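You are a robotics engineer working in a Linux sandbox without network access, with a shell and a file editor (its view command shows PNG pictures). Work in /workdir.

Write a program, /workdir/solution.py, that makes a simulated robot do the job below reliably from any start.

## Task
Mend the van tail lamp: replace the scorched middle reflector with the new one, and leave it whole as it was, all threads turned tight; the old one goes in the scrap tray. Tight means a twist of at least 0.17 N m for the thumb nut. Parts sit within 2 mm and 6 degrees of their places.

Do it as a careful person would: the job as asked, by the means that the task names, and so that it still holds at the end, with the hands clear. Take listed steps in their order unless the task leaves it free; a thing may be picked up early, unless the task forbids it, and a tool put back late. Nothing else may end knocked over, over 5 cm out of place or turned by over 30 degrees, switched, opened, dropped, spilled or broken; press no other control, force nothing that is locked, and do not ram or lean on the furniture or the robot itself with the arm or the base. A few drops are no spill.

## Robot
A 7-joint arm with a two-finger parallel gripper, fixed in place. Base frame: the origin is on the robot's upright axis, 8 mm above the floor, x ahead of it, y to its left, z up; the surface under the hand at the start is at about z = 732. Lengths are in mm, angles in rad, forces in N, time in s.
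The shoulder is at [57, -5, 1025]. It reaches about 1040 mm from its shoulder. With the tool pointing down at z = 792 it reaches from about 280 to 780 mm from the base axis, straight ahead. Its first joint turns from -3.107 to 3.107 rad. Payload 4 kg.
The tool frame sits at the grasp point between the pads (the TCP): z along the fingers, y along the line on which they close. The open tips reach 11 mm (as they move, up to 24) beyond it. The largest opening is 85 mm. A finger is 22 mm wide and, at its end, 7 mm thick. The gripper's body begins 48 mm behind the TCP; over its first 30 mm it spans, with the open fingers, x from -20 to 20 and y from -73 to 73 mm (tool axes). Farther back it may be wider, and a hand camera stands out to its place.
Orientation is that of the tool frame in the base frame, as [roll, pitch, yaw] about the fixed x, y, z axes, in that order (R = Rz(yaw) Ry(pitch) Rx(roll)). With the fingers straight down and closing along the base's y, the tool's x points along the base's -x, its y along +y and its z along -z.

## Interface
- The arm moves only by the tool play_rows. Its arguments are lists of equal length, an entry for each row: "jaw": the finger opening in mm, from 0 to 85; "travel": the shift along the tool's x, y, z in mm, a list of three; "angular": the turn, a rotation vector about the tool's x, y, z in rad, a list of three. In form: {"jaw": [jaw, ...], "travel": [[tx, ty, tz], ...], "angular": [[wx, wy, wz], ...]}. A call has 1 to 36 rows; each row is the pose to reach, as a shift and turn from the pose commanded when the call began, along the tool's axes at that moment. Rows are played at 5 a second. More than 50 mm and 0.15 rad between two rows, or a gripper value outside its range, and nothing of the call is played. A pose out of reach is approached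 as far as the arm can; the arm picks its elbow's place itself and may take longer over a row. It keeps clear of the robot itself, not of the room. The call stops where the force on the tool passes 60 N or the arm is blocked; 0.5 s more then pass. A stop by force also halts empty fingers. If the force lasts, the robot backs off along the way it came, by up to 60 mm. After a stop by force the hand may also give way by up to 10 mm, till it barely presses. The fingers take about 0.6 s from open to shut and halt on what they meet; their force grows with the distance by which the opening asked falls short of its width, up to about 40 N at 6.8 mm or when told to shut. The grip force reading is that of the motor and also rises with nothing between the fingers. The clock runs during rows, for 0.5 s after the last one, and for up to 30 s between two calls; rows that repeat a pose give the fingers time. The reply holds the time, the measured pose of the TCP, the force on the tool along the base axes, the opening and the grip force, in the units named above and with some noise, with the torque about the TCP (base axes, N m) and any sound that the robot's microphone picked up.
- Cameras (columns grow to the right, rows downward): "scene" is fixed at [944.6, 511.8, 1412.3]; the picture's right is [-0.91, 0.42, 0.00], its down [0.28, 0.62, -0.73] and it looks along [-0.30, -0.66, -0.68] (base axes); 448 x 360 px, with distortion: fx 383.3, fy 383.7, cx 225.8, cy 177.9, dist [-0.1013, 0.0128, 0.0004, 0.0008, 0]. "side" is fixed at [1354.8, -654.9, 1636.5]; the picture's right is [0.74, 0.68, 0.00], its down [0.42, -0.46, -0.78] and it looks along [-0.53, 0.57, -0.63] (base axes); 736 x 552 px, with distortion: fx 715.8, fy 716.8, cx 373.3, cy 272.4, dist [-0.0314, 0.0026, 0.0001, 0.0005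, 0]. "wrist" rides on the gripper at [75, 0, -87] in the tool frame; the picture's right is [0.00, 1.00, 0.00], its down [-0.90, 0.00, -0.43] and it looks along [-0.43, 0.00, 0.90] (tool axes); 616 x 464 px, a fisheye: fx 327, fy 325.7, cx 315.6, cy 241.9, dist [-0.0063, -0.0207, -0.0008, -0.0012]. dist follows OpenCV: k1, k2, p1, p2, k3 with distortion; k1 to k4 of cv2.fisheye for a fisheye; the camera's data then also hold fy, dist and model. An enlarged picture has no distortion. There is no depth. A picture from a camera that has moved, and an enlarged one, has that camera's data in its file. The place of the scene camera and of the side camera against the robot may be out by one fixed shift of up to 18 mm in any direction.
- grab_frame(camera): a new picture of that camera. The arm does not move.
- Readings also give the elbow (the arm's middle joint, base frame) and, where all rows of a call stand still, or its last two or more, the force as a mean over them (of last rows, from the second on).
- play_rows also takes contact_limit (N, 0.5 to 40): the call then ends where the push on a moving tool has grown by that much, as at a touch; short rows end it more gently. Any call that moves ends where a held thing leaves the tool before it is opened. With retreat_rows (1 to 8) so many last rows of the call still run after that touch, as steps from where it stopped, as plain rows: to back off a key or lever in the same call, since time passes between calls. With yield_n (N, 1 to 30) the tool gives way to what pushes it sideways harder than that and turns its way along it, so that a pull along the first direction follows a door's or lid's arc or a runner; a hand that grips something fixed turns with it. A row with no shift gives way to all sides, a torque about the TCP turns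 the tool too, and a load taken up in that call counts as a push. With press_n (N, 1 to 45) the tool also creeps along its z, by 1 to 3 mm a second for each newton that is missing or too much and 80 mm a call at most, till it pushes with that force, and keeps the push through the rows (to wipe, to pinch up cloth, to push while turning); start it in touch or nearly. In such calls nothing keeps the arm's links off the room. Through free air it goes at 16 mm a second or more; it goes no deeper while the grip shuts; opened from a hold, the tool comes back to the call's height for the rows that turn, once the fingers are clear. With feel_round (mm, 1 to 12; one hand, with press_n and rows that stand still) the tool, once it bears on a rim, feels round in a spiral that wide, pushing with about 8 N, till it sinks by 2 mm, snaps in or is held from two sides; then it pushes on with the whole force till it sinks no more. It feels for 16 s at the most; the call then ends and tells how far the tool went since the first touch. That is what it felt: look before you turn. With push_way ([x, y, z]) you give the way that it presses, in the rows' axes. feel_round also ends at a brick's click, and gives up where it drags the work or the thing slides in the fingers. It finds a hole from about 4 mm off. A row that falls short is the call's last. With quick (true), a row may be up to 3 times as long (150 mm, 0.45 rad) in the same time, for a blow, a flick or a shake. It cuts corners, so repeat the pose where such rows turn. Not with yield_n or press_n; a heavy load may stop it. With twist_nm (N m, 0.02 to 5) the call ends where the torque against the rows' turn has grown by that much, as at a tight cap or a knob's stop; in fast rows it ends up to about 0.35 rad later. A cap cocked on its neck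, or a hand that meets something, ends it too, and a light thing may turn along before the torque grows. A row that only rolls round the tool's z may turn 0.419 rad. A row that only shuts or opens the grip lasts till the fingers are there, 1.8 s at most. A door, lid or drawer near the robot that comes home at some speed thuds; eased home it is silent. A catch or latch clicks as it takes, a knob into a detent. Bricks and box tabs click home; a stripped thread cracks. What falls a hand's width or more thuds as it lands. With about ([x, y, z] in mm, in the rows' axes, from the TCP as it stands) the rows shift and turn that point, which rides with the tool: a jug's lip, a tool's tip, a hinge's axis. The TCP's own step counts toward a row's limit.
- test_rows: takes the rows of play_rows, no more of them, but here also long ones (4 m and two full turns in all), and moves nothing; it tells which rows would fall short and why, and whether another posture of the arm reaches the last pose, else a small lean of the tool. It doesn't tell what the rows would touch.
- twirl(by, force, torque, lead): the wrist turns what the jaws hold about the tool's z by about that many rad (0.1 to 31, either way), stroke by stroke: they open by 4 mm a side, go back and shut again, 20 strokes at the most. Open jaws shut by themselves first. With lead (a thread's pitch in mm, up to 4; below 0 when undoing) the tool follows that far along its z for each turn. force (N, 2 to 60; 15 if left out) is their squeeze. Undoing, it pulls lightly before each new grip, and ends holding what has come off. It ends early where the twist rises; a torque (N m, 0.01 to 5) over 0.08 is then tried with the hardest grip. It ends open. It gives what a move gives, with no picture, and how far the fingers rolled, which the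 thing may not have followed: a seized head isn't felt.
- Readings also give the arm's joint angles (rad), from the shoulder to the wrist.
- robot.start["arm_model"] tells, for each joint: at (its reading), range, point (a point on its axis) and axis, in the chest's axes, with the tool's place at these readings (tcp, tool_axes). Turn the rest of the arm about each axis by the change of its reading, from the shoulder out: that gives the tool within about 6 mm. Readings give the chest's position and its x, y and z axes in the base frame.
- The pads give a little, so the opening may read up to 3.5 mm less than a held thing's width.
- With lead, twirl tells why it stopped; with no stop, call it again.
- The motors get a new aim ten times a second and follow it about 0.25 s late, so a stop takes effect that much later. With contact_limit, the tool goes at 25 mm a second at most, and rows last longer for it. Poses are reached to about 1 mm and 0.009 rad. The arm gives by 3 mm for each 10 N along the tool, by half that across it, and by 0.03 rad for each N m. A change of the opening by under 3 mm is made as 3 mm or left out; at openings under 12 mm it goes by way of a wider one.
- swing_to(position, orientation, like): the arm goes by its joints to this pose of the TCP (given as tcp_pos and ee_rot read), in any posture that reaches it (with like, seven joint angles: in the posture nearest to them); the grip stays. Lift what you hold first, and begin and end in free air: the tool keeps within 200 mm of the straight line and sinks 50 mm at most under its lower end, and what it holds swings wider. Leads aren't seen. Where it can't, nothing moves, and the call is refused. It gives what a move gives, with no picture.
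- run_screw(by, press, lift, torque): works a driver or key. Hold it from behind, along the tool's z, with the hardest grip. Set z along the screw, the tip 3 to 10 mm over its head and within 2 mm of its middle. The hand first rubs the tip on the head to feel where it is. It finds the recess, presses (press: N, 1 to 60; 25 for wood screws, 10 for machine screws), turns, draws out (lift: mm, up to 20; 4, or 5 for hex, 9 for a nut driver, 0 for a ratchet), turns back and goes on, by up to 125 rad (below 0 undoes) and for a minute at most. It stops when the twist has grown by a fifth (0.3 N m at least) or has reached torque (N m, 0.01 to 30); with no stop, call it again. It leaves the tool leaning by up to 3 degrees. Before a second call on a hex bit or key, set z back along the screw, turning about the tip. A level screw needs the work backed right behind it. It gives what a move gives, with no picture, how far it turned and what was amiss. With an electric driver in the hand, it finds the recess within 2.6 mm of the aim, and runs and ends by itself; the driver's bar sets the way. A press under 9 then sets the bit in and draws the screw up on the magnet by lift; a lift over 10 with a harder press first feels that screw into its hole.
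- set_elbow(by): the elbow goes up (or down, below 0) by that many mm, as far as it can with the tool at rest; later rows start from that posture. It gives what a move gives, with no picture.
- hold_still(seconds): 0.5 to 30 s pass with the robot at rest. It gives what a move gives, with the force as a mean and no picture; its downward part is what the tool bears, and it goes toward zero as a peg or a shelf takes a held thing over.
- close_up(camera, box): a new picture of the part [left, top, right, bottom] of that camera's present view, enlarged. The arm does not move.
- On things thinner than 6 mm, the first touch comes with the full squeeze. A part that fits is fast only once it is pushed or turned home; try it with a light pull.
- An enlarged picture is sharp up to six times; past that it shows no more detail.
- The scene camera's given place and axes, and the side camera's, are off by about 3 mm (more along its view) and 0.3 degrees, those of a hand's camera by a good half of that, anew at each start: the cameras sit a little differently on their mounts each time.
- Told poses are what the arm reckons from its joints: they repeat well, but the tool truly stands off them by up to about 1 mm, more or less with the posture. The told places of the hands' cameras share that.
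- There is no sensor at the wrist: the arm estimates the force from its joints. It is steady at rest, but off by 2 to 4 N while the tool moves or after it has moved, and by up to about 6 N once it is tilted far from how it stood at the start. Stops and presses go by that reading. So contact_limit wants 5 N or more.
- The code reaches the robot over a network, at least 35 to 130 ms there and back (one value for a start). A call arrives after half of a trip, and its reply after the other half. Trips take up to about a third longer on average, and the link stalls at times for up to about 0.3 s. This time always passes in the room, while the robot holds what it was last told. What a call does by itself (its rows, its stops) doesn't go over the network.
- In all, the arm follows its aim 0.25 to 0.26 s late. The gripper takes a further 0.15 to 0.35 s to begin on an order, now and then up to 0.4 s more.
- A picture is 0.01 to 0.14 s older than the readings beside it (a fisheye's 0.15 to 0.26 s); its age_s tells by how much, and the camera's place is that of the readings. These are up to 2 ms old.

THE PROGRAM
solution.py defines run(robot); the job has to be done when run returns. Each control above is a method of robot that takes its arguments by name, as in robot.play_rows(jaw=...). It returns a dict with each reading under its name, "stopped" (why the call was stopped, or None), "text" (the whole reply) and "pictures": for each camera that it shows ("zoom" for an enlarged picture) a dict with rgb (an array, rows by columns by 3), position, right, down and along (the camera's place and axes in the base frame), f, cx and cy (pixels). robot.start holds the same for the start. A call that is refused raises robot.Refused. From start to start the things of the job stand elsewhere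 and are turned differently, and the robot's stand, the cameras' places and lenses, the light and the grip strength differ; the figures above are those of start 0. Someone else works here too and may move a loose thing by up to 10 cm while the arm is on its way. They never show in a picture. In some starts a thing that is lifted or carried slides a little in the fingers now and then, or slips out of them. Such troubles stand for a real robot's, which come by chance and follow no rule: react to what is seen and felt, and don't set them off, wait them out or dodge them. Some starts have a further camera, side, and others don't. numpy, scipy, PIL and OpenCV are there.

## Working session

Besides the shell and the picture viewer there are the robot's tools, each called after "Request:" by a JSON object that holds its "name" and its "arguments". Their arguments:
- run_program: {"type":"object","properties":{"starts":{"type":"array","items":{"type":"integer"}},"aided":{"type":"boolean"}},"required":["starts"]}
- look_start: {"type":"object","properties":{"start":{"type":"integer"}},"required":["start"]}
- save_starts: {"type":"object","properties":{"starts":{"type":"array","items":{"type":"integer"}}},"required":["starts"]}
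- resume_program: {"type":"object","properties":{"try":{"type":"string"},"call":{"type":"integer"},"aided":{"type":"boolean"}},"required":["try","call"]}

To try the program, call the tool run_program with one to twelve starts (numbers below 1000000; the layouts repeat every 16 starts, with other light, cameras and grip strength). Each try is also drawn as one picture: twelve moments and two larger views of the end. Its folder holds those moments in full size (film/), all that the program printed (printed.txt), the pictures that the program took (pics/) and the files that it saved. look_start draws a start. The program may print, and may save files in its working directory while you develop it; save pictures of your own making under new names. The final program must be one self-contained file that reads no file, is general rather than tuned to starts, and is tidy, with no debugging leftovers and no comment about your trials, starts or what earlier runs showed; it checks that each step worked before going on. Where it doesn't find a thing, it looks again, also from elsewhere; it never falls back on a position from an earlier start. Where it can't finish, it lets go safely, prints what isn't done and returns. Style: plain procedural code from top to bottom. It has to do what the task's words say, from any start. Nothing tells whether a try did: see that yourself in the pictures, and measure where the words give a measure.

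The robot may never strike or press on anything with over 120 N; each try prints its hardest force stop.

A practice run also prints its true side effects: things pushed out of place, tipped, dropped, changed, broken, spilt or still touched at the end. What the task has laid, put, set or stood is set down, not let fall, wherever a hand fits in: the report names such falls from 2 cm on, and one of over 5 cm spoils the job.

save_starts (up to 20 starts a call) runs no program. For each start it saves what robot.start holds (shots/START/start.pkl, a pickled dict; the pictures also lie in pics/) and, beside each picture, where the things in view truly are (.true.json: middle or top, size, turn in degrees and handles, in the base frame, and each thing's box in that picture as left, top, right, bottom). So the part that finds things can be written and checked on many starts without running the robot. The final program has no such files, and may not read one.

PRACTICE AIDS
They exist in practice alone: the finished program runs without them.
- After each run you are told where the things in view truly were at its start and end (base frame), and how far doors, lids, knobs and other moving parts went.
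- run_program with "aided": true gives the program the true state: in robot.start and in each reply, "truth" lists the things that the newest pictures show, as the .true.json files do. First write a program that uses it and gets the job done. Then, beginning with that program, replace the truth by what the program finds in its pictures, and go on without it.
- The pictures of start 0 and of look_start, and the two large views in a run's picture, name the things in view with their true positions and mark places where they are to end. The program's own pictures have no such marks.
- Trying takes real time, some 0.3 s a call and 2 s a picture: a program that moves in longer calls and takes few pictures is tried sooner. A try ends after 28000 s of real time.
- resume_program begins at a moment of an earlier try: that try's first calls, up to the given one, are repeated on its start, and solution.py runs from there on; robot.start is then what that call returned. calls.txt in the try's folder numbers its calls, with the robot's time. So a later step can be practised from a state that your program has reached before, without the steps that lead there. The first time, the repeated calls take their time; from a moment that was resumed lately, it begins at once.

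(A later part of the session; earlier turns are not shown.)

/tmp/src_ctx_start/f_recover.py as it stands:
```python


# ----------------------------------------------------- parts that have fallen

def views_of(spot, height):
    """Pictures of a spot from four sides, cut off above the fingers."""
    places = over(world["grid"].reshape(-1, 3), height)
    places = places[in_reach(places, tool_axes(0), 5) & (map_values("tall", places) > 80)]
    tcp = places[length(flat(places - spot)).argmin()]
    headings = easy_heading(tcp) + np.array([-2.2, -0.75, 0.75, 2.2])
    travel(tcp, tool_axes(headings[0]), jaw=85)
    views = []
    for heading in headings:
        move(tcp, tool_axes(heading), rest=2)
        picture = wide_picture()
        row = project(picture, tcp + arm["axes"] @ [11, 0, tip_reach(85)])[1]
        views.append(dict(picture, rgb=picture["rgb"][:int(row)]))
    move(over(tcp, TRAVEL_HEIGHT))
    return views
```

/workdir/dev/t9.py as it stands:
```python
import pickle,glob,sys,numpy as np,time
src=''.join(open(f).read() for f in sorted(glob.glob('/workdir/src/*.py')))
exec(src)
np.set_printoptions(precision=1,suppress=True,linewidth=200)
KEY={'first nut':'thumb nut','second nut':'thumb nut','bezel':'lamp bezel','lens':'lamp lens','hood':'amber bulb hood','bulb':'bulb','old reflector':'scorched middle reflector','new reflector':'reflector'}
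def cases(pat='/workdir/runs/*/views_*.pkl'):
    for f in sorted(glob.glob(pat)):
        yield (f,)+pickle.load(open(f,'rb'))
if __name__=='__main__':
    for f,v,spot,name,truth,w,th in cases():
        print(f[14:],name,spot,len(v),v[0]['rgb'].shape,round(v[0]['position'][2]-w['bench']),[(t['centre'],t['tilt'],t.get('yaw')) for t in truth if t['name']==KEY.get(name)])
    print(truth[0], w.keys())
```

```bash
cd /workdir && cat src/e_find.py src/f_handle.py
```

```text
# ------------------------------------------------------------ finding things

def find_lamp(robot):
    """Find the lamp roughly in any camera, then more closely from above it."""
    move(over(arm["tcp"], 385))
    pictures = robot.start["pictures"]
    lamp = next(filter(None, (spot_lamp(pictures[name]) for name in sorted(pictures))), None)
    ahead = bearing(lamp[0]) if lamp else bearing(arm["tcp"])
    elbow_up(over(SHOULDER + 520 * way(ahead), 385))
    for aside in (0, 0.5, -0.5, -1, 1):
        tcp = lookout_over(SHOULDER + 580 * way(ahead + aside))
        move(tcp, tool_axes(easy_heading(tcp)), jaw=85, rest=1)
        lamp = spot_lamp(wide_picture())
        if lamp:
            world["lamp"], world["along"] = over(lamp[0], 0), lamp[1]
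            return
    raise Trouble("the lamp is not in sight")


def view_middle(picture):
    return over(picture["position"] + 330 * picture["along"], 0)


def pair_apart(places, distance):
    """The first two of the places that lie this far apart, the nearer one first, or None."""
    seen = []
    for place in places:
        for other in seen:
            if abs(length(place - other) - distance) < 4:
                return sorted([place, other], key=lambda end: length(end - SHOULDER))
        seen.append(place)
    return None


def remember_holder(holes):
    world["hole"] = holes[0]
    remember("holder", HOLDER, (holes[0] + holes[1]) / 2, angle_of(holes[1] - holes[0]))


def survey():
    """Find the tray, the holder and the new reflector, and map the bench."""
    pictures = []
    for closer in (0, 60, -40):
        pictures += look_round(closer)
        tray = next(filter(None, map(spot_tray, pictures)), None)
        sights = (likely_places(picture, HOLE, view_middle(picture), 260) for picture in pictures)
        holes = next(filter(None, (pair_apart([at for _, at in sight], 50) for sight in sights)), None)
        if tray and holes:
            remember("tray", TRAY, *tray)
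            remember_holder(holes)
            draw_maps(pictures)
            sights = [(score, place) for picture in pictures
                      for score, place in likely_places(picture, REFLECTOR, view_middle(picture), 260)
                      if gap_to_things(flat([place]), 0) > 0]
            if sights:
                place = max(sights, key=lambda sight: sight[0])[1]
                return remember("new reflector", REFLECTOR, place, easy_heading(place))
    raise Trouble("the scrap tray, the bulb holder or the new reflector is not in sight")


def nut_view(nut, height, swing, span, depth):
    """A picture of a nut on its stud, and the nut's place in it."""
    move(over(nut, height), tool_axes(easy_heading(nut) + swing), jaw=60, rest=2)
    picture = close_picture(nut + NUT["top"] * UP, 16 + span)
    place, _ = match_in_depth(picture, NUT["rings"], nut, span, 0.35, depth)
    place, score = match_in_depth(picture, NUT["rings"], place, 1, 0.12, depth / 4)
    if score < 0.25:
        raise Trouble("a thumb nut is not in sight")
    return picture, place


def feel_nut(nut):
    """Touch a nut on its stud with the shut fingers; give the level of its underside."""
    move(nut + (NUT["top"] + 40) * UP, tool_axes(easy_heading(nut)), jaw=0)
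    if not touch(35):
        raise Trouble("the top of a thumb nut wasn't felt")
    level = measured()[0][2] - tip_reach(0) - NUT["top"]
    move(over(nut, TRAVEL_HEIGHT))
    return level


def measure_lamp():
    """Find the studs, the bench's height and the error of the camera's mount together."""
    views, nuts = [], []
    for index, end in enumerate((-1, 1)):
        nut = over(world["lamp"] + end * STUD_DISTANCE * way(world["along"]), NUT["seat"])
        picture, nut = nut_view(nut, 125, 0, 16, 20)
        views.append((index, picture, nut))
        nuts.extend(nut[:2])
        if index == 0:
            world["bench"] = feel_nut(nut) - NUT["seat"]
        for swing in (-np.pi / 2, np.pi / 2):
            views.append((index, *nut_view(over(nut, NUT["seat"]), 110 - 25 * index, swing, 9, 12)))

    def misfit(unknown):
        misses = [0.15 * unknown[:6] / [2, 2, 4, 0.003, 0.003, 0.003]]
        for index, picture, place in views:
            seen = (place + NUT["top"] * UP - picture["position"]) @ camera_axes(picture)
            camera = corrected(picture, unknown[:6])
            top = over([*unknown[6 + 2 * index:8 + 2 * index], 0], NUT["seat"] + NUT["top"])
            due = (top - camera["position"]) @ camera_axes(camera)
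            misses += [due[:2] - seen[:2] * due[2] / seen[2], (due - seen)[2:] / 5]
        return np.concatenate(misses)

    result = least_squares(misfit, np.r_[np.zeros(6), nuts], loss="soft_l1", f_scale=0.3).x
    arm["mount_error"] = result[:6]
    first, second = over([*result[6:8], 0], 0), over([*result[8:], 0], 0)
    world["studs"] = {"first nut": first, "second nut": second}
    if abs(length(second - first) - 2 * STUD_DISTANCE) > 3:
        raise Trouble("the thumb nuts are not where the lamp has them")
    world["lamp"] = (first + second) / 2
    world["along"] = min(angle_of(second - first), angle_of(first - second),
                         key=lambda heading: abs(wrap(heading - easy_heading(world["lamp"]))))
    for name, part in (("plate", PLATE), ("housing", HOUSING), ("fittings", FITTINGS)):
        remember(name, part, world["lamp"], world["along"])
    move(over(arm["tcp"], TRAVEL_HEIGHT))


def stance(place, heading):
    """Tool axes for work at a place: upright at this heading where the arm reaches that far."""
    pitch = needed_pitch(place)
    return pitched(easy_heading(place), pitch) if pitch else tool_axes(heading)


def hover(place, part, axes):
    """Hold the open hand a little above a part, so that the camera has it in view."""
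    height = min(place[2] - world["bench"] + part["top"] + 55, TRAVEL_HEIGHT)
    if part is BEZEL:
        height = TRAVEL_HEIGHT
    point = place - 20 * axes[:, 2]
    if length(flat(point - arm["tcp"])) > 15 or length(turn_vector(axes.T @ arm["axes"])) > 0.2 or is_high():
        travel(point, axes, max(part.get("jaw", 0), 54))
    move(over(point, height), axes, max(part.get("jaw", 0), 54), rest=2)


def sighted(part, picture, guess, span):
    """The confirmed places of such parts round the guess, the best first."""
    for _, place in likely_places(picture, part, guess, span):
        place = confirm(part, place, 5)
        if place is not None:
            yield place


def search(look, guess):
    """What this way of looking finds, from where the hand is or else from high above."""
    found = look(wide_picture(), guess, 150)
    if found is None:
        for picture in look_round():
            found = look(picture, flat(view_middle(picture)) + guess * UP, 260)
            if found is not None:
                break
    return found


def search_part(name):
    """Look for a part that isn't where it was, and note its new place."""
    part = things[name]["part"]
    twins = [thing["place"] for key, thing in things.items()
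             if key != name and thing["part"].get("rings") == part["rings"]]

    def look(picture, guess, span):
        places = sighted(part, picture, guess, span)
        if part is BEZEL:
            ends = pair_apart(places, 2 * LENS_DISTANCE)
            return ends and (sum(ends) / 2, nearer_heading(angle_of(ends[1] - ends[0]), sum(ends) / 2))
        for place in places:
            if all(length(flat(place - twin)) > 15 for twin in twins):
                return place, grip_heading(name, place)
        return None

    found = search(look, over(things[name]["place"], HOLE["seat"] * (part is BULB)))
    if found is None:
        raise Trouble("the %s is not in sight" % name)
    remember(name, part, *found)


def nearer_heading(heading, place):
    """This heading or its opposite, whichever is easier on the last joint."""
    return heading + np.pi * (abs(wrap(heading - easy_heading(place))) > np.pi / 2)


def grip_heading(name, place):
    """A heading that gives the fingers room beside a round part, if possible its last one."""
    thing = things[name]
    swings = np.radians(np.arange(-180, 180, 15))
    headings = thing["heading"] + swings
    fingers = outline(finger_discs(thing["part"]), place, headings)
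    cost = (8 * np.maximum(10 - gap_to_things(*fingers, but=[name]), 0) ** 2
            + 0.5 * crowding([], place, headings) + 20 * abs(swings) + 100 * (swings != 0)
            + 1e5 * (abs(wrap(headings - easy_heading(place))) > 2.5))
    return headings[cost.argmin()]


def look_closely(thing):
    """Bring the noted place of a thing up to date; tell whether it is still about there."""
    if thing["part"] is BEZEL:
        ends = [confirm(BEZEL, thing["place"] + end * LENS_DISTANCE * way(thing["heading"]), 8)
                for end in (-1, 1)]
        if ends[0] is None or ends[1] is None:
            return False
        thing.update(place=(ends[0] + ends[1]) / 2, heading=angle_of(ends[1] - ends[0]))
        return True
    place = confirm(thing["part"], thing["place"], 8)
    if place is not None:
        thing["place"] = place
    return place is not None


def locate(name):
    """Go to a part and measure its place; search for it if it isn't there."""
    for _ in range(4):
        thing = things[name]
        hover(thing["place"], thing["part"], stance(thing["place"], thing["heading"]))
        if look_closely(thing):
            return thing
        search_part(name)
    raise Trouble("the %s can't be made out" % name)


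def find_holder():
    """The place of the bulb holder's nearer hole."""
    for _ in range(4):
        hover(world["hole"], HOLE, stance(world["hole"], easy_heading(world["hole"])))
        hole = confirm(HOLE, world["hole"], 6)
        if hole is not None:
            return hole
        holes = search(lambda *view: pair_apart(sighted(HOLE, *view), 50), world["hole"])
        if holes is None:
            break
        remember_holder(holes)
    raise Trouble("the bulb holder is not in sight")


def find_tray():
    """A place on the floor of the scrap tray, and the heading along its short side."""
    for _ in range(4):
        place = things["tray"]["place"]
        travel(place - 50 * way(bearing(place)), stance(place, easy_heading(place)), jaw=85)
        move(arm["tcp"] + 40 * UP, rest=1)
        tray = search(lambda picture, guess, span: spot_tray(picture), place)
        if tray is None:
            break
        remember("tray", TRAY, *tray)
        if length(tray[0] - place) < 25:
            return over(tray[0] - 10 * way(bearing(place)), 4), nearer_heading(tray[1] + np.pi / 2, place)
    raise Trouble("the scrap tray is not in sight")


# ------------------------------------------------------------ handling parts

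def grip_offset(part, axes):
    """Where the TCP stands, from a part's place, when it holds the part."""
    pitch = length(heading_and_lean(axes)[1])
    aside = min(20 * pitch, 5.0)
    tips = (part["tips"] + (11 - aside) * np.sin(pitch)) * UP + aside * axes[:, 0]
    return tips - tip_reach(part["width"]) * axes[:, 2]


def has_grip(part):
    widest = max(part["width"], 2 * max(part["rings"])[0])
    return part["width"] - 4 < opening() < widest + 4


def check_grip(part):
    if not has_grip(part):
        raise Lost("the fingers are %.0f mm apart" % opening())


def shut_on(part):
    set_jaw(0)
    check_grip(part)


def reach_down(tcp, axes, jaw):
    """Lower the open fingers round a part."""
    move(tcp + 26 * UP, axes, jaw)
    push(tcp, axes, step=5, contact_limit=8)
    if measured()[0][2] > tcp[2] + 2.5:
        raise Lost("the fingers met something")


def note_hold(place):
    """Note where the part at this place is for the tool; the fingers have centred it."""
    tcp, axes = measured()
    arm["hold"] = (place - tcp) @ axes * [1, 0, 1]


def held_place():
    tcp, axes = measured()
    return tcp + axes @ arm["hold"]


def look_at_hold(part):
    """See how the part sits in the fingers now: it may have slid."""
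    check_grip(part)
    due, rings = held_place(), part["rings"]
    picture = close_picture(due + (rings[0][1] - 4) * UP, max(rings)[0] + 14)
    place, _ = max((match_rings(picture, rings, due - slide * UP, 4, 0.35)
                    for slide in range(-3, 13, 3)), key=lambda match: match[1])
    place, score = match_in_depth(picture, rings, place, 1, 0.15, 4)
    if score > 0.25:
        ray = place + rings[0][1] * UP - picture["position"]
        ray /= length(ray)
        note_hold(place + ray * np.clip((due - place) @ flat(ray) / (ray @ flat(ray)), -2.5, 2.5))


def grasp(name, axes):
    thing = things[name]
    reach_down(thing["place"] + grip_offset(thing["part"], axes), axes, thing["part"]["jaw"])
    shut_on(thing["part"])
    note_hold(thing["place"])


def lift(name):
    """Raise the held part out of its seat, gently."""
    part = things[name]["part"]
    goal = arm["tcp"] + (part["entry"] + 12) * UP
    for _ in range(2):
        if not push(goal, step=4, contact_limit=9):
            check_grip(part)
            arm["load"] = name
            return
    raise Lost("it is stuck")


def pick_up(name, axes):
    grasp(name, axes)
    lift(name)


def ease_off():
    """Take the pressure off what the tool bears on."""
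    level = measured()[0][2]
    if arm["tcp"][2] < level - 1:
        push(flat(arm["tcp"]) + level * UP)


def feel_round():
    """Rub the held part about on what it bears on, till it sinks in."""
    play([(arm["tcp"], arm["axes"])] * 3, press_n=7, feel_round=3)
    arm["tcp"], arm["axes"] = measured()


def lower(part, place, axes):
    """Lower the held part until it rests in its place, trying round about if it catches."""
    clear = part["entry"] + 3
    for x, y in [(0, 0), (0, 0), (1, 0), (-1, 0), (0, 1), (0, -1)]:
        move(place - axes @ arm["hold"] + (clear + 12) * UP, axes, step=10, rest=2)
        look_at_hold(part)
        aside = flat(x * axes[:, 0] + y * axes[:, 1])
        move(place + aside - axes @ arm["hold"] + clear * UP, axes, step=6)
        touch(clear + 6)
        for _ in range(3):
            if part is BEZEL and held_place()[2] > place[2] + 2:
                feel_round()
        check_grip(part)
        ease_off()
        if held_place()[2] < place[2] + 2:
            return
    raise Lost("it doesn't go into its place")


def let_go(part):
    arm["load"] = None
    set_jaw(part["jaw"])
    move(arm["tcp"] + 30 * UP, step=10)


def carry(name, place, axes):
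    """Take the lifted part to a place and set it down there."""
    part = things[name]["part"]
    travel(place - axes @ arm["hold"], axes, discs=part["discs"])
    remember(name, part, place, heading_and_lean(axes)[0])
    lower(part, place, axes)
    let_go(part)


def is_at(name, place, slack):
    """Look whether a part that has just been let go stands in its place."""
    thing = things[name]
    hover(place, thing["part"], arm["axes"])
    return look_closely(thing) and length(thing["place"] - place) < slack


def set_down(name, place, axes):
    """Put the held part on the bench by feel, however it sits in the fingers."""
    part = things[name]["part"]
    travel(place - axes @ arm["hold"], axes, discs=part["discs"])
    remember(name, part, place, heading_and_lean(axes)[0])
    touch(TRAVEL_HEIGHT, step=3)
    ease_off()
    let_go(part)


def free_hand():
    """Set aside what the fingers still carry, let go of anything else, and draw back."""
    if arm["load"] and opening() > 5:
        mark_taken(arm["tcp"])
        place, heading = free_place(arm["load"])
        set_down(arm["load"], place, pitched(heading, length(heading_and_lean(arm["axes"])[1])))
    elif opening() > arm["jaw"] + 5:
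        set_jaw(min(opening() + 14, 85))
    arm["load"] = None
    push(arm["tcp"] + 20 * UP, step=10)
```

```bash
cd /workdir && cat src/f_recover.py
```

```text
# ----------------------------------------------------- parts that have fallen

def views_of(spot, radius):
    """Enlarged pictures of a spot from four sides."""
    places = over(world["grid"].reshape(-1, 3), TRAVEL_HEIGHT)
    places = places[in_reach(places, tool_axes(0), 5) & (map_values("tall", places) > 80)]
    tcp = places[length(flat(places - spot)).argmin()]
    headings = easy_heading(tcp) + np.array([-2.2, -0.75, 0.75, 2.2])
    travel(tcp, tool_axes(headings[0]), jaw=85)
    views = []
    for heading in headings:
        move(tcp, tool_axes(heading), rest=2)
        views.append(close_picture(spot, radius))
    return views


def colour_mask(part, picture):
    values = tints(picture)
    return np.float32(np.any([within(values, colour) for colour in part["colours"]], 0))


def is_vacant(name, points, margin):
    """Whether the points lie outside all the other things, so that this part may be there."""
    gap = gap_to_things(points[..., None, :], 0, but=[name, "tray", "bezel", "fittings"])
    return (gap > margin) & (map_values("tall", points) > 0)


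def likely_spots(name, views, middle, span):
    """Points in space at which the views agree on a part's colour, the best first."""
    part = things[name]["part"]
    cells = np.array([level_grid(over(middle, height), span, 4) for height in range(6, 80, 6)])
    votes = 0
    for view in views:
        mask = colour_mask(part, view)
        votes = votes + sample(np.dstack([mask, 1 - mask]), project(view, cells))
    share = (votes[..., 0] / (votes.sum(-1) + 1)) ** 2
    size = part["width"] / np.array([24, 16, 16])
    scores = (ndimage.gaussian_filter(share * is_vacant(name, cells, 4), size)
              - ndimage.gaussian_filter(share, 2.5 * size))
    peaks = (scores == ndimage.maximum_filter(scores, 13)) & (scores > 0.02)
    return list(cells[peaks][np.argsort(-scores[peaks])])


def model_edges(part, axes, sights):
    """Points on the edges of a part about its middle, their tangents, and whether they show."""
    profile = np.array(part["profile"]) - [0, part["top"] / 2]
    normals = np.vstack([[0, -1], np.diff(profile, axis=0)[:, ::-1] * [1, -1], [0, 1]])
    spokes = way(np.arange(0.2, 6.28, np.pi / 7))
    rings, faces = (pairs[:, :1, None] * spokes + pairs[:, 1:, None] * UP for pairs in (profile, normals))
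    radii, heights = profile[:profile[:, 1].argmax() + 1].T
    sides = [(0, side * np.interp(height, heights, radii), height) for side in (-1, 1)
             for height in np.arange(heights[0] + 1, heights[-1], 2)]
    points = np.vstack([*rings, sides])
    tangents = np.vstack([np.cross(UP, spokes)] * len(rings) + [UP] * len(sides))
    across = unit(np.cross(axes, sights))
    frames = np.stack([np.cross(across, axes), across, axes], 1)
    facing = np.einsum("fki,nij,nj->nfk", faces, frames, sights, optimize=True) > 0
    shown = (facing[:, 1:] | facing[:, :-1]).reshape(len(axes), -1)
    return points @ frames, tangents @ frames, np.c_[shown, np.ones((len(axes), len(sides)))]


def overlap(mask, pixels):
    """How well the patch that the pixels span agrees with a mask."""
    patch = cv2.fillConvexPoly(0 * mask, cv2.convexHull(np.int32(16 * pixels)), 1, shift=4)
    shared = (patch * mask).sum()
    return shared / (patch.sum() + 0.3 * (mask.sum() - shared) + 1)


def pose_scores(part, view, blur, middles, axes):
    """How well the edges and colours of a view suit the part in each of these poses."""
    points, tangents, shown = model_edges(part, axes, view["position"] - middles)
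    points += middles[:, None]
    pixels = project(view, points)
    runs = unit(project(view, points + tangents) - pixels) @ [1, 1j]
    field = sample(cv2.GaussianBlur(view["edges"], (0, 0), blur * view["scale"]), pixels) @ [1, 1j]
    edges = ((field * runs ** 2).real * shown).mean(1) / np.sqrt(shown.mean(1))
    sunk = np.maximum(world["bench"] - 2 - points[..., 2].min(1), 0)
    return edges * [0.2 + overlap(view["mask"], patch / 8) for patch in pixels] / (1 + sunk / 20)


def climb(part, views, middles, axes, spread):
    """Shake these poses less and less, keeping the better ones; give the best and its score."""
    dice = np.random.default_rng(0)
    while spread > 0.2:
        shakes = dice.normal(0, spread, (2, len(axes), max(600 // len(axes), 10), 3))
        shakes[:, :, 0] = 0
        poses = np.array([middles[:, None] + shakes[0], unit(axes[:, None] + shakes[1] / 14)])
        scores = np.mean([pose_scores(part, view, spread / 2, *poses.reshape(2, -1, 3))
                          for view in views], 0).reshape(len(axes), -1)
        kept = np.argsort(-scores.max(1))[:max(int(0.7 * len(axes)), 12)]
        middles, axes = poses[:, kept, scores[kept].argmax(1)]
        spread *= 0.85
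    return middles[0], axes[0], scores.max()


def fit_pose(part, views, spots):
    """The middle and axis of a part, near one of the spots, that suit the views best, and how well."""
    for view in views:
        view["scale"] = view["f"] / length(spots[0] - view["position"])
        field = edges_in(softened(view, 0.3 * view["scale"]))
        view["edges"] = np.float32(np.dstack([field.real, field.imag]))
        view["mask"] = colour_mask(part, view)[::8, ::8].copy()
    axes = unit(np.random.default_rng(0).normal(size=(120 * len(spots), 3)))
    middle, axis, score = climb(part, views, np.repeat(spots, 120, 0), axes, 4.0)
    flipped = climb(part, views, middle + np.arange(-6, 7)[:, None] * axis, np.tile(-axis, (13, 1)), 1.2)
    return flipped if flipped[2] > score else (middle, axis, score)


def pose_at(name, spot, radius):
    """The middle and axis of a part that lies about this spot, or None."""
    part = things[name]["part"]
    noted = things[name]["place"] + part["top"] / 2 * UP
    views = views_of(spot, radius + part["width"] / 2)
    spots = likely_spots(name, views, spot, radius)[:2] + [noted] * int(length(noted - spot) < radius)
    if not spots:
        return None
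    middle, axis, score = fit_pose(part, views, spots)
    if score > 0.12 and (length(middle - noted) < 12 or is_vacant(name, middle, 0)):
        return middle, axis
    return None


def find_fallen(name):
    """The middle and axis of a part, looked for under the hand and then all over the bench."""
    spot = things[name]["place"] + things[name]["part"]["top"] / 2 * UP
    pose = pose_at(name, spot if length(flat(spot - arm["tcp"])) < 50 else over(arm["tcp"], 15), 32)
    if pose:
        return pose
    spots = likely_spots(name, list(look_round()), world["lamp"], 500)[:5]
    return next(filter(None, (pose_at(name, spot, 24) for spot in spots)), None)


def hand_cost(name, tcps, frames):
    """A cost for poses of the open hand that crowd other things or strain the arm."""
    jaw = things[name]["part"]["jaw"]
    balls = np.array(HAND_BALLS + [(0, side * (jaw / 2 + 5), 12, 9) for side in (-1, 1)])
    bottoms = tcps[..., None, :] + balls[:, :3] @ np.swapaxes(frames, -1, -2) - balls[:, 3:] * UP
    gap = np.minimum(gap_to_things(bottoms, balls[:, 3], but=[name]), gap_on_map("tall", bottoms, balls[:, 3]))
    inward = (frames[..., 2] * way(bearing(tcps))).sum(-1) < -0.35
    return 4 * np.maximum(8 - gap, 0) ** 2 + 1e5 * (inward | ~in_reach(over(tcps, TRAVEL_HEIGHT), frames))


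def roomy_place(name, near):
    """A bare place at which the hand can lean to either side, and its heading there."""
    places = bare_places()
    cost = length(flat(places - near))
    for side in (-np.pi / 2, np.pi / 2):
        for pitch in PITCH_RANGE:
            frames = turn((easy_heading(places) + side)[:, None] * UP) @ pitched(0, pitch)
            cost = cost + hand_cost(name, over(places, 10) - 22 * frames[..., 2], frames)
    room = np.minimum(gap_to_things(places[:, None], 0, but=[name]), map_values("taken", places))
    place = places[(cost + np.maximum(60 - room, 0) ** 2).argmin()]
    return place, easy_heading(place) + np.pi / 2


def righting_grips(name, middle, axis):
    """Ways to take a fallen part and turn it, each as cost, TCP, tool axes and last pitch."""
    part = things[name]["part"]
    floor = min((height - part["top"] / 2) * axis[2] - radius * length(flat(axis))
                for radius, height in part["profile"])
    aim = middle + 0.15 * part["top"] * axis
    aim[2] = max(aim[2] - 9, middle[2] + floor + 2, world["bench"] + 2)
    for heading in angle_of(axis) + np.radians(np.arange(0, 360, 15)):
        if abs(axis @ way(heading + np.pi / 2)) > 0.15 or abs(wrap(heading - easy_heading(aim))) > 2.7:
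            continue
        for pitch in (0, *PITCH_RANGE, *PITCH_RANGE / 2):
            axes = pitched(heading, pitch)
            aside = np.clip(16 * pitch, -11, 11)
            tcp = (aim + (11 - abs(aside)) * abs(np.sin(pitch)) * UP
                   + axes @ [aside, 0, -tip_reach(part["width"])])
            for rest in np.arange(-3, 4) * np.pi / 2:
                due = pitch + rest - np.arctan2(axis @ way(heading), axis[2])
                last = np.clip(due, *PITCH_RANGE)
                if abs(last - due) < 0.3:
                    cost = 150 * abs(wrap(rest)) + 30 * abs(pitch) + 200 * abs(last - due)
                    yield cost + hand_cost(name, tcp, axes), tcp, axes, last


def stand_up(name):
    """Find a round part that may have fallen, and turn it by stages until it stands."""
    part = things[name]["part"]
    for _ in range(6):
        pose = find_fallen(name)
        if pose is None:
            locate(name)
            return
        middle, axis = pose
        base, noted = middle - part["top"] / 2 * axis, things[name]["place"]
        if axis[2] > 0.97 and length((base - noted) / [4, 4, 8]) < 1:
            return
        if axis[2] > 0.97 and base[2] < world["bench"] + 3:
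            return remember(name, part, over(base, 0), grip_heading(name, base))
        cost, tcp, axes, pitch = min(righting_grips(name, middle, axis), key=lambda grip: grip[0])
        if cost > 1e5:
            raise Trouble("the %s has fallen out of the arm's reach" % name)
        place, heading = roomy_place(name, middle)
        travel(tcp, axes, part["jaw"] + 2)
        touch(arm["tcp"][2] - tcp[2], step=5, limit=8)
        ease_off()
        shut_on(part)
        note_hold(middle)
        lift(name)
        set_down(name, place, pitched(heading, pitch))
    raise Trouble("the %s can't be stood up" % name)


def settle_bezel(name):
    """Feel for a bezel that fell on the lamp and ease it into its seat, or find it on the bench."""
    if length(flat(arm["tcp"] - world["lamp"])) < 60:
        axes = tool_axes(world["along"])
        travel(world["lamp"], axes, jaw=85)
        for height in (28, 14, 0):
            place = seat_of(BEZEL) + height * UP
            push(place + grip_offset(BEZEL, axes), step=5, contact_limit=8)
            set_jaw(0)
            if has_grip(BEZEL):
                remember(name, BEZEL, seat_of(BEZEL), world["along"])
                if height:
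                    note_hold(place)
                    lift(name)
                    lower(BEZEL, seat_of(BEZEL), axes)
                return let_go(BEZEL)
            set_jaw(85)
    locate(name)


def persist(step, name):
    """Do a step with a part; whenever the part is lost, find it and begin the step anew."""
    for attempt in range(7):
        try:
            if attempt:
                free_hand()
                (settle_bezel if name == "bezel" else stand_up)(name)
            return step(name)
        except Lost as loss:
            print("The %s has to be taken again: %s." % (name, loss))
    raise Trouble("the %s can't be handled" % name)
```

```bash
cd /workdir && cat src/g_steps.py; cat dev/wrap.py; cat dev/ed.py; cat mkres.py; cat seg.sh rl.sh sl.sh
```

```text
# ----------------------------------------------------------------- the steps

def is_on_lamp(name):
    return things[name]["place"][2] > world["bench"] + 15


def comes_up():
    """Pull lightly at the held part; tell whether it follows, and if not ease off again."""
    start, level = arm["tcp"], measured()[0][2]
    push(start + 5 * UP + 0.7 * way(bearing(start)), contact_limit=8)
    if measured()[0][2] > level + 3.5:
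        return True
    push(start)
    return False


def take_nut_off(name):
    if not is_on_lamp(name):
        return
    stud = world["studs"][name]
    place, heading = parking_place(name)
    axes = tool_axes(easy_heading(stud) - STROKE / 2)
    tcp = over(stud, NUT["seat"]) + grip_offset(NUT, axes)
    travel(tcp, axes)
    reach_down(tcp, axes, NUT["jaw"])
    risen = 0.0
    for _ in range(16):
        shut_on(NUT)
        rise = min(STROKE / (2 * np.pi) * THREAD_PITCH, THREAD_LENGTH - risen)
        risen += rise
        if play(roll_poses(STROKE, rise), twist_nm=1.5):
            raise Trouble("the %s is seized" % name)
        things[name]["place"] = over(stud, NUT["seat"] + risen)
        note_hold(things[name]["place"])
        if risen > THREAD_LENGTH - 0.5 and comes_up():
            lift(name)
            return carry(name, place, tool_axes(heading))
        set_jaw(NUT["jaw"])
        play(roll_poses(-STROKE))
    raise Trouble("the %s doesn't come off" % name)


def windows_are_clear():
    """Look whether the walls of the held bezel's windows show, with no lens caught in them."""
    along = arm["axes"][:, 0]
    walls = 24.1 * way(angle_of(-along) + np.linspace(-0.6, 0.6, 9)) + 5 * UP
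    points = held_place() + walls + np.array([-1, 0, 1])[:, None, None] * LENS_DISTANCE * along
    move(arm["tcp"], rest=1)
    picture = wide_picture()
    bare = within(tints(picture, points), SHADE) & ~is_red(colours_at(picture, points))
    return bare.mean(1).min() > 0.5


def take_bezel_off(name):
    if not is_on_lamp(name):
        return
    place, heading = parking_place(name)
    axes = tool_axes(world["along"])
    travel(world["lamp"], axes)
    for _ in range(4):
        pick_up(name, axes)
        if windows_are_clear():
            return carry(name, place, tool_axes(heading))
        lower(BEZEL, seat_of(BEZEL), axes)
        let_go(BEZEL)
    raise Trouble("a lens sticks in the bezel")


def take_off(name):
    """Lift a loose part off the lamp and set it on the bench."""
    if not is_on_lamp(name):
        return
    place, heading = parking_place(name)
    pick_up(name, tool_axes(locate(name)["heading"]))
    carry(name, place, tool_axes(heading))


def loosen_bulb():
    """Lever the bulb out of its socket, with the finger tips on the old reflector's rim."""
    heading = easy_heading(world["lamp"])
    axes = tool_axes(heading)
    rim = over(things["bulb"]["place"], REFLECTOR["seat"] + REFLECTOR["top"])
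    tcp = rim + tip_reach(BULB["width"]) * UP - 4 * axes[:, 0]
    edge = np.array([-11, 0, tip_reach(BULB["width"])])
    for _ in range(4):
        reach_down(tcp + 3 * UP, axes, 22)
        touch(9, step=1)
        shut_on(BULB)
        level = measured()[0][2] - edge[2]
        pivot = arm["tcp"] + axes @ edge + 5 * UP + 0.7 * axes[:, 0]
        loose = False
        for pitch in np.arange(0, 0.15, 0.02):
            push(pivot - pitched(heading, pitch) @ edge, pitched(heading, pitch))
            place, frame = measured()
            loose = heard("pop") or (place + frame @ edge)[2] > level + 3.5
            if loose:
                break
        set_jaw(BULB["jaw"])
        move(tcp + 30 * UP, axes, step=10)
        if loose:
            return
    raise Trouble("the bulb doesn't come out of its socket")


def take_bulb_out(name):
    hole = find_holder()
    pitch = needed_pitch(hole)
    locate(name)
    if is_on_lamp(name):
        loosen_bulb()
    place = locate(name)["place"]
    pick_up(name, pitched(easy_heading(place), pitch))
    carry(name, over(hole, HOLE["seat"]), pitched(easy_heading(hole), pitch))
    if not is_at(name, over(hole, HOLE["seat"]), 4):
        raise Lost("it doesn't stand in its holder")


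def scrap(name):
    place, heading = find_tray()
    thing = locate(name)
    pick_up(name, stance(thing["place"], thing["heading"]))
    carry(name, place, stance(place, heading))
    if not is_at(name, place, 8):
        raise Lost("it doesn't lie in the tray")


def find_socket():
    if "socket" not in world:
        hover(world["lamp"], SOCKET, tool_axes(easy_heading(world["lamp"])))
        world["socket"] = confirm(SOCKET, world["lamp"], 3)
    if world["socket"] is None:
        raise Trouble("the bulb socket is not clear")
    return world["socket"]


def fetch(name):
    """Take a part with the hand upright; one that stands too far off is first set nearer."""
    thing = locate(name)
    if thing["part"] is not BEZEL:
        thing["heading"] = grip_heading(name, thing["place"])
    if needed_pitch(thing["place"]):
        thing["heading"] = easy_heading(thing["place"])
        place, heading = parking_place(name)
        thing = locate(name)
        pick_up(name, stance(thing["place"], thing["heading"]))
        carry(name, place, pitched(heading, needed_pitch(thing["place"])))
        thing = locate(name)
    pick_up(name, tool_axes(thing["heading"]))


def put_on(name):
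    """Set a loose part into its seat in the lamp."""
    part = things[name]["part"]
    if part is BEZEL and is_on_lamp(name):
        return
    fetch(name)
    carry(name, seat_of(part), tool_axes(world["along"]))
    if part is not BEZEL and not is_at(name, seat_of(part), 1.5):
        raise Lost("it doesn't sit in its place")


def press_bulb_home(socket):
    axes = tool_axes(easy_heading(socket))
    top = over(socket, BULB["seat"] + BULB["top"]) + tip_reach(0) * UP
    move(top + 12 * UP, axes)
    set_jaw(0)
    idle = force()[2]
    touch(18)
    if measured()[0][2] > top[2] + 5:
        raise Lost("it stands on the socket's rim")
    start = arm["tcp"]
    for _ in range(20):
        if heard("snap") or force()[2] - idle > 50:
            break
        push(arm["tcp"] - 2.5 * UP - 0.37 * axes[:, 0])
    snapped = heard("snap")
    push(start + 14 * UP, step=6)
    return snapped


def put_bulb_in(name):
    socket = find_socket()
    place = locate(name)["place"]
    pitch = needed_pitch(place)
    pick_up(name, pitched(easy_heading(place), pitch))
    carry(name, over(socket, BULB["seat"] + 1.5), pitched(easy_heading(socket), pitch))
    for _ in range(3):
        if press_bulb_home(socket):
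            return
        grasp(name, tool_axes(easy_heading(socket)))
        loose = comes_up()
        if loose:
            touch(10)
        let_go(BULB)
        if not loose:
            return
    raise Trouble("the bulb doesn't go home in its socket")


def tighten():
    """Give the nut its last twist; tell whether it bore well over the torque asked for."""
    for torque in TIGHT:
        arm["reply"] = arm["robot"].twirl(by=1.2, force=60, torque=torque, lead=THREAD_PITCH)
        arm["tcp"], arm["axes"] = measured()
        if "torque" in (arm["reply"]["stopped"] or ""):
            return True
    return False


def put_nut_on(name):
    stud = world["studs"][name]
    start = over(stud, NUT["seat"] + THREAD_LENGTH)
    axes = tool_axes(easy_heading(stud) + STROKE / 2)
    if is_on_lamp(name):
        travel(stud, axes)
    else:
        fetch(name)
        carry(name, start, axes)
    reach_down(start + grip_offset(NUT, axes), axes, NUT["jaw"])
    sunk = 0.0
    for _ in range(16):
        shut_on(NUT)
        sink = min(STROKE / (2 * np.pi) * THREAD_PITCH, THREAD_LENGTH - sunk)
        sunk += sink
        seated = play(roll_poses(-STROKE, -sink), twist_nm=0.2)
        set_jaw(NUT["jaw"])
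        if seated:
            play(roll_poses(1.3 - wrist_angle()))
            if tighten():
                break
        play(roll_poses(STROKE))
    else:
        raise Trouble("the %s doesn't get tight" % name)
    let_go(NUT)
    seat = things[name]["place"] = over(stud, NUT["seat"])
    if feel_nut(seat) > seat[2] + 2:
        raise Trouble("the %s has jammed above its seat" % name)


def get_ready(robot):
    find_lamp(robot)
    measure_lamp()
    survey()
    for name, stud in world["studs"].items():
        remember(name, NUT, over(stud, NUT["seat"]), easy_heading(stud))
    for name, part in (("bezel", BEZEL), ("lens", LENS), ("hood", HOOD), ("old reflector", SCORCHED)):
        remember(name, part, seat_of(part), world["along"])
    remember("bulb", BULB, seat_of(BULB), easy_heading(world["lamp"]))


STEPS = [
    (take_nut_off, "second nut"), (take_nut_off, "first nut"), (take_bezel_off, "bezel"),
    (take_off, "lens"), (take_off, "hood"), (take_bulb_out, "bulb"), (scrap, "old reflector"),
    (put_on, "new reflector"), (put_bulb_in, "bulb"), (put_on, "hood"), (put_on, "lens"),
    (put_on, "bezel"), (put_nut_on, "first nut"), (put_nut_on, "second nut")]


def run(robot):
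    world.clear()
    things.clear()
    world["bench"] = USUAL_BENCH
    take_over(robot)
    left = list(STEPS)
    try:
        get_ready(robot)
        while left:
            persist(*left[0])
            left.pop(0)
        print("The lamp is whole again, with its new reflector; the old one is in the scrap tray.")
    except (Trouble, Lost, robot.Refused) as trouble:
        print("Stopped, as %s." % trouble)
        print("Not done:", ", ".join("%s (%s)" % (step.__name__.replace("_", " "), name) for step, name in left))
    try:
        free_hand()
    except (Trouble, Lost, robot.Refused) as trouble:
        print("The hand can't be drawn clear, as %s." % trouble)


# ===== DEV WRAPPER =====
import pickle, traceback, time as _time
np.set_printoptions(precision=1, suppress=True, linewidth=200, floatmode='fixed')
_L=open('log.txt','w'); _D=dict(n=0,depth=0,truth={},t=0,last=[],states={},fits=[])
def _f(v):
        for k in ('NUT','BEZEL','LENS','HOOD','BULB','REFLECTOR','SCORCHED','SOCKET','HOLE'):
            if v is globals().get(k): return k
        if 'place' in v: return _f(v['place'])+'h%.2f'%v['heading']
        return 'pic' if 'rgb' in v else 'dict'
    if isinstance(v,np.ndarray):
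        if v.shape==(3,3) and abs(np.linalg.det(v)-1)<1e-3:
            h,l=heading_and_lean(v); return 'h%.3f/%.3f'%(h,length(l))
        if v.shape==(3,): return '(%.1f %.1f %.1f)'%(v[0],v[1],v[2]-(world.get('bench',0) if v[2]>500 else 0))
        if v.ndim==2 and v.shape[1]==3: return ' '.join(map(_f,v[:6]))
        return str(v)
    if isinstance(v,(tuple,list)): return '['+' '.join(map(_f,v[:4]))+']'
    if isinstance(v,(float,np.floating)): return '%.2f'%v
    if callable(v): return v.__name__
    return str(v)
def _log(*a): print('%4d %5.0f'%(_D['n'],_D['t']),' '*_D['depth']+' '.join(map(_f,a)),file=_L,flush=True)
class _Proxy:
    def __init__(s,r): s.r=r; s.start=r.start; s.Refused=r.Refused
    def __getattr__(s,k):
        def f(**kw):
            r=getattr(s.r,k)(**kw); _D['n']+=1
            if 'tcp_pos' in r:
                _D['t']=r['time_s']
                _log('.',k[:4],len(kw.get('jaw',[])),*['%s=%s'%(a[:5],b) for a,b in kw.items() if a in('contact_limit','twist_nm')],np.array(r['tcp_pos']),'e',(np.array(r['tcp_pos'])-arm['tcp']-arm['axes']@kw['travel'][-1]) if 'travel' in kw else '',Rotation.from_euler('xyz',r['ee_rot']).as_matrix(),'F',r.get('mean force',r['force']),'Mz',r['moment'][2],'w',r['grip_width'],'g',r['grasp_force'],'j7',r['joint angles'][6],('HEARD '+str(r['heard'])) if r.get('heard') else '',('STOP '+r['stopped'][:70]) if r['stopped'] else '')
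            if 'truth' in r:
                _D['last']=r['truth']
                for t in r['truth']:
                    c=np.array(t.get('centre',t.get('top')),float); old=_D['truth'].setdefault(t['name'],[])
                    if not any(length(c-o)<2.5 and abs(t.get('tilt',0)-ti)<4 for o,ti in old[-3:]):
                        old.append((c,t.get('tilt',0))); _log('TRUTH',t['name'],c,'yaw',t.get('yaw'),'tilt',t.get('tilt'))
            return r
        return f
def _trace(name):
    fn=globals()[name]
    def g(*a,**k):
        if name=='persist':
            _D['states'][_D['n']]=pickle.dumps(({k:v for k,v in arm.items() if k not in('robot',)},{k:(np.float32(v) if k in('taken','tall') else v) for k,v in world.items() if k!='grid'},world['grid'][len(world['grid'])//2,len(world['grid'])//2],{n:dict(t,part=[k for k,v in globals().items() if v is t['part'] and k.isupper()][0]) for n,t in things.items()}))
        _log('>'+name,*a); _D['depth']+=1
        try: r=fn(*a,**k)
        except Exception as e:
            _D['depth']-=1; _log('!'+name,repr(e)); raise
        _D['depth']-=1
        if r is not None: _log('<'+name,r)
        return r
    g.__name__=name; globals()[name]=g
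for _n in 'persist survey measure_lamp parking_place locate search_part find_holder find_tray grasp lower lift loosen_bulb press_bulb_home comes_up is_at find_socket travel look_at_hold windows_are_clear feel_round tighten stand_up settle_bezel set_down free_hand pose_at find_fallen feel_nut roomy_place'.split():
    if _n in globals(): _trace(_n)
_nh=note_hold
def note_hold(p):
    _nh(p); _log('hold',arm['hold'])
def _quiet(name):
    fn=globals()[name]
    def g(*a,**k):
        _D['in']=_D.get('in',0)+1; r=fn(*a,**k); _D['in']-=1
        if not _D['in']:
            e=''
            if name.startswith('match'):
                if a[4]>0.3 and r[1]>0.2: return r
                c=[(length(flat(np.array(t['centre'])-r[0])),t) for t in _D['last'] if 'centre' in t]
                if c: d,t=min(c,key=lambda q:q[0]); e='err %s %s'%(t['name'],(r[0]-t['centre'])[:2])
                _D['fits'].append((_D['n'],{k:v for k,v in a[0].items() if k!='rgb'},a[1],a[2],r,_D['last'],world['bench']))
            _log('='+name,r,e)
        return r
    globals()[name]=g
for _n in 'match_rings match_in_depth likely_places spot_lamp spot_tray best_stopover'.split(): _quiet(_n)
def _restore(robot,blob,n):
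    a,w,mid,t=pickle.loads(blob); arm.update(a,robot=robot); world.update(w); world['grid']=level_grid(mid,640,4)
    things.update({n:dict(v,part=globals()[v['part']]) for n,v in t.items()}); _D['n']=n
    if isinstance(world['studs'],tuple): world['studs']=dict(zip(('first nut','second nut'),world['studs']))
    for name, part in (("plate", PLATE), ("fittings", FITTINGS)): remember(name, part, world["lamp"], world["along"])
_run=run
def run(robot):
    t=_time.process_time()
    try: (globals().get('_resume') or _run)(_Proxy(robot))
    except Exception: print(traceback.format_exc()[-700:]); _log(traceback.format_exc())
    _log('bench',world.get('bench'),'mount',list(arm['mount_error'][:3]),'cpu',_time.process_time()-t)
    pickle.dump((_D['states'],_D['fits']),open('states.pkl','wb'))
_KEY={'first nut':'thumb nut','second nut':'thumb nut','bezel':'lamp bezel','lens':'lamp lens','hood':'amber bulb hood','bulb':'bulb','old reflector':'scorched middle reflector','new reflector':'reflector'}
def _true(name,r=150):
    return [(_f(np.array(t['centre'])),t['tilt']) for t in _D['last'] if t['name']==_KEY[name] and length(flat(t['centre']-arm['tcp']))<r]
_ls=likely_spots
def likely_spots(name,views,middle,span):
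    pickle.dump((views,middle,span,name,_D['last'],_D['truth'],{k:(np.float16(x) if k in('taken','tall') else x) for k,x in world.items() if k!='grid'},world['grid'][160,160],{n:dict(t,part=[k for k,v in globals().items() if v is t['part'] and k.isupper()][0]) for n,t in things.items()}),open('look_%d.pkl'%_D['n'],'wb'))
    r=_ls(name,views,middle,span); _log('=spots',r,str(_true(name,900))); return r
_fp=fit_pose
def fit_pose(*a):
    r=_fp(*a); _log('=fit',r[0],'tilt',np.degrees(np.arccos(r[1][2])),'score',r[2]); return r
import glob,re
def _files(): return sorted(glob.glob('/workdir/src/*.py'))
def rep(old,new):
    hit=[f for f in _files() if old in open(f).read()]
    assert len(hit)==1 and open(hit[0]).read().count(old)==1,(old,hit)
    s=open(hit[0]).read().replace(old,new); open(hit[0],'w').write(s)
def _span(name):
    for f in _files():
        s=open(f).read(); m=re.search(r'^def %s\(.*?(?=\n\n\n|\n*\Z)'%name,s,re.S|re.M)
        if m: return f,s,m
    raise KeyError(name)
def fn(name,new):
    """replace the function (new may hold several functions; empty deletes)"""
    f,s,m=_span(name)
    new=new.strip('\n')
    open(f,'w').write(s[:m.start()]+new+s[m.end():] if new else s[:m.start()-3]+s[m.end():])
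def after(name,new):
    f,s,m=_span(name); open(f,'w').write(s[:m.end()]+'\n\n\n'+new.strip('\n')+s[m.end():])
# mkres.py run state_call body_file : builds solution.py that restores the program's state and runs body
import sys,pickle,base64,zlib,subprocess
st,_=pickle.load(open(f'/workdir/runs/{sys.argv[1]}/states.pkl','rb'))
n=int(sys.argv[2]); k=max(c for c in st if c<=n)
body=''.join('    '+l for l in open(sys.argv[3]))
extra="" if k==n else "    arm['reply']=robot.start; arm['tcp'],arm['axes']=measured(); arm['jaw']=0 if robot.start['grasp_force']>10 else robot.start['grip_width']\n"
open('/tmp/res.py','w').write(f"\nimport base64,zlib\ndef _resume(robot):\n    _restore(robot,zlib.decompress(base64.b64decode({base64.b64encode(zlib.compress(st[k]))!r})),{n})\n"+extra+body)
subprocess.run(['/workdir/build.sh','/tmp/res.py']); print(sorted(st))
#!/bin/bash
# seg.sh run from to [width]
awk -v a=$2 -v b=$3 '$1>=a && $1<=b' /workdir/runs/$1/log.txt | grep -v "settle\|>travel\|best_stopover None\|>lift\|>grasp" | sed -e 's/  */ /g' -e 's/\. play/./' -e 's/\(\.[0-9]\)0\([] ]\)/\1\2/g' -e 's/STOP .*row \([0-9]*\): /STOP\1 /' | cut -c1-${4:-150}
#!/bin/bash
grep -E "=spots|=fit|stand_up|set_down|settle_bez|!|persist" runs/$1*/log.txt | sed -E "s/ +/ /g; s/\.0\b//g; s/'//g" | cut -c1-${2:-230}
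#!/bin/bash
# sl.sh run pattern before after
grep -v stopover runs/$1/log.txt | grep -m${5:-1} -B$3 -A$4 -E "$2" | sed -E "s/ +/ /g; s/\.0+\b//g; s/(\.[0-9])0\b/\1/g; s/'//g; s/ Mz [-0-9.]+//; s/ j7 [-0-9.]+//; s/stopped in //" | cut -c1-${6:-140}
```

```bash
cd /workdir && ls runs | tail -30 && ls runs/033_start3000 runs/033_start3000/pics | head -60 && cat dev/t7.py dev/t11.py dev/t12.py dev/inject.py
```

```text
024_start600006
024_start7311
024_start77
024_start818
024_start90010
025_start7311
026_start7311
027_start7311
028_start7311
029_start7311
030_start7311
031_start1
031_start2
031_start4
031_start7
032_start2
032_start4
032_start7
033_start3000
033_start3001
033_start3002
033_start3003
033_start3004
033_start3005
033_start3006
033_start3007
033_start3008
033_start3009
033_start3010
033_start3011
runs/033_start3000:
calls.txt
film
film.png
log.txt
pics
printed.txt
solution.py
states.pkl

runs/033_start3000/pics:
000_scene.json
000_scene.png
000_side.json
000_side.png
000_wrist.json
000_wrist.png
001_wrist.json
001_wrist.png
006_wrist.json
006_wrist.png
008_zoom.json
008_zoom.png
015_zoom.json
015_zoom.png
018_zoom.json
018_zoom.png
020_zoom.json
020_zoom.png
023_zoom.json
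023_zoom.png
026_zoom.json
026_zoom.png
031_wrist.json
031_wrist.png
033_wrist.json
033_wrist.png
036_wrist.json
036_wrist.png
038_wrist.json
038_wrist.png
041_wrist.json
041_wrist.png
043_wrist.json
043_wrist.png
046_wrist.json
046_wrist.png
051_wrist.json
051_wrist.png
103_zoom.json
103_zoom.png
111_wrist.json
111_wrist.png
157_zoom.json
157_zoom.png
165_wrist.json
165_wrist.png
172_wrist.json
172_wrist.png
177_zoom.json
exec(open('/workdir/dev/tl.py').read())
import os,re
def load_run(run):
    st,fits=pickle.load(open(f'runs/{run}/states.pkl','rb')); k=min(st)
    a,w,mid,t=pickle.loads(st[k]); world.clear(); world.update(w); world['grid']=level_grid(mid,640,4); arm.update(a)
    things.clear(); things.update({n:dict(v,part=globals()[v['part']]) for n,v in t.items()})
    fs=[f for f in sorted(glob.glob(f'runs/{run}/pics/*_wrist.png')) if int(os.path.basename(f).split('_')[0])<=k][-7:]
    pics=[corrected(load(f),a['mount_error']) for f in fs]
    s=run.split('start')[1]; tr={}
    for f in glob.glob(f'shots/{s}/pics/*.true.json'):
        for t in json.load(open(f))['things']: tr[t['name']]=t
    for f in fits:
        if f[0]<=k:
            for t in f[5]: tr.setdefault(t['name'],t)
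    return pics,tr
def foot(t,grid,m=0):
    o=grid-np.array(t['centre']); a=np.radians(t['yaw'])
    return (abs(o@way(a))<t['size'][0]/2+m)&(abs(o@way(a+np.pi/2))<t['size'][1]/2+m)
RUNS=[os.path.basename(r) for r in sorted(glob.glob('runs/019_*')+glob.glob('runs/022_*'))]
def fit_pics(run,test):
    """pictures and results of the logged ring fits"""
    st,fits=pickle.load(open(f'runs/{run}/states.pkl','rb'))
    zs={z:json.load(open(z[:-4]+'.json')) for z in glob.glob(f'runs/{run}/pics/*zoom.png')}
    for n,cam,rings,guess,r,tr,T in fits:
        if not test(rings): continue
        best=min(zs,key=lambda z:abs(zs[z]['f']-cam['f'])+length(np.array(zs[z]['along'])-cam['along'])*100+abs(length(np.array(zs[z]['position'])-cam['position'])))
        yield n,dict(cam,rgb=load(best)['rgb']),guess,r,tr,T
def call_pics(run):
    """call number -> picture file"""
    calls=[int(l.split()[0]) for l in open(f'runs/{run}/calls.txt') if 'grab_frame' in l or 'close_up' in l]
    fs=sorted([f for f in glob.glob(f'runs/{run}/pics/*.png') if not os.path.basename(f).startswith('000')],key=lambda f:int(os.path.basename(f).split('_')[0]))
    return dict(zip(calls[::-1],fs[::-1]))
exec(open('/workdir/dev/t9.py').read().split("if __name__")[0])
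from PIL import Image
def load(f):
    views,middle,span,name,last,hist,W,mid,T=pickle.load(open(f,'rb'))
    world.clear(); world.update({k:(np.float32(v) if k in('taken','tall') else v) for k,v in W.items()}); world['grid']=level_grid(mid,640,4)
    things.clear(); things.update({n:dict(v,part=globals()[v['part']]) for n,v in T.items()})
    return views,middle,span,name,last
def crops(views,pt,part,size=90,out=180):
    tiles=[]
    for p in views:
        px=project(p,np.array(pt,float)); m=colour_mask(part,p)
        c=lambda im:cv2.resize(cv2.getRectSubPix(im,(size,size),tuple(map(float,px))),(out,out))
        tiles.append(np.vstack([c(p['rgb']),c(np.dstack([np.uint8(m*255)]*3))]))
    return np.hstack(tiles)
exec(open('/workdir/dev/t11.py').read())
_c=climb
def climb(*a):
    r=_c(*a); print('  (%.1f %.1f %.1f) tilt %3.0f s %.2f'%(*r[0][:2],r[0][2]-world['bench'],np.degrees(np.arccos(r[1][2])),r[2]),end=''); return r
def views_of(*a): return v
for f in sorted(glob.glob('/workdir/runs/%s*/look_*.pkl'%sys.argv[1]),key=lambda f:(f.split('look')[0],int(f.split('_')[-1][:-4]))):
    if sys.argv[2:] and f.split('_')[-1][:-4] not in sys.argv[2:]: continue
    v,m,s,n,l=load(f)
    if s>100: continue
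    print(f.split('_')[-1][:-4],'%-13s'%n,end=''); t0=time.time()
    r=pose_at(n,m,s); print(' ok' if r else ' --',[(t['centre'][:2],t['centre'][2]-round(world['bench']),t['tilt']) for t in l if t['name']==KEY[n] and length(t['centre']-m)<50])
import os
_rng=np.random.default_rng(int.from_bytes(os.urandom(4),'little')); _arm=[False]
_persist=persist
def persist(step,name):
    _arm[0]=step is not take_nut_off and _rng.random()<{'bulb':1,'bezel':1,'hood':0.3}.get(name,0.5); return _persist(step,name)
_carry=carry
def carry(name,place,axes):
    if _arm[0]:
        _arm[0]=False; part=things[name]['part']
        move(arm['tcp']+np.r_[_rng.normal(0,1.5,2),_rng.uniform(0,15)])
        play([(arm['tcp'],arm['axes'])]*3,[part['jaw']]*3); arm['load']=None
        _log('!INJECT',name); raise Lost('test drop')
    return _carry(name,place,axes)
```

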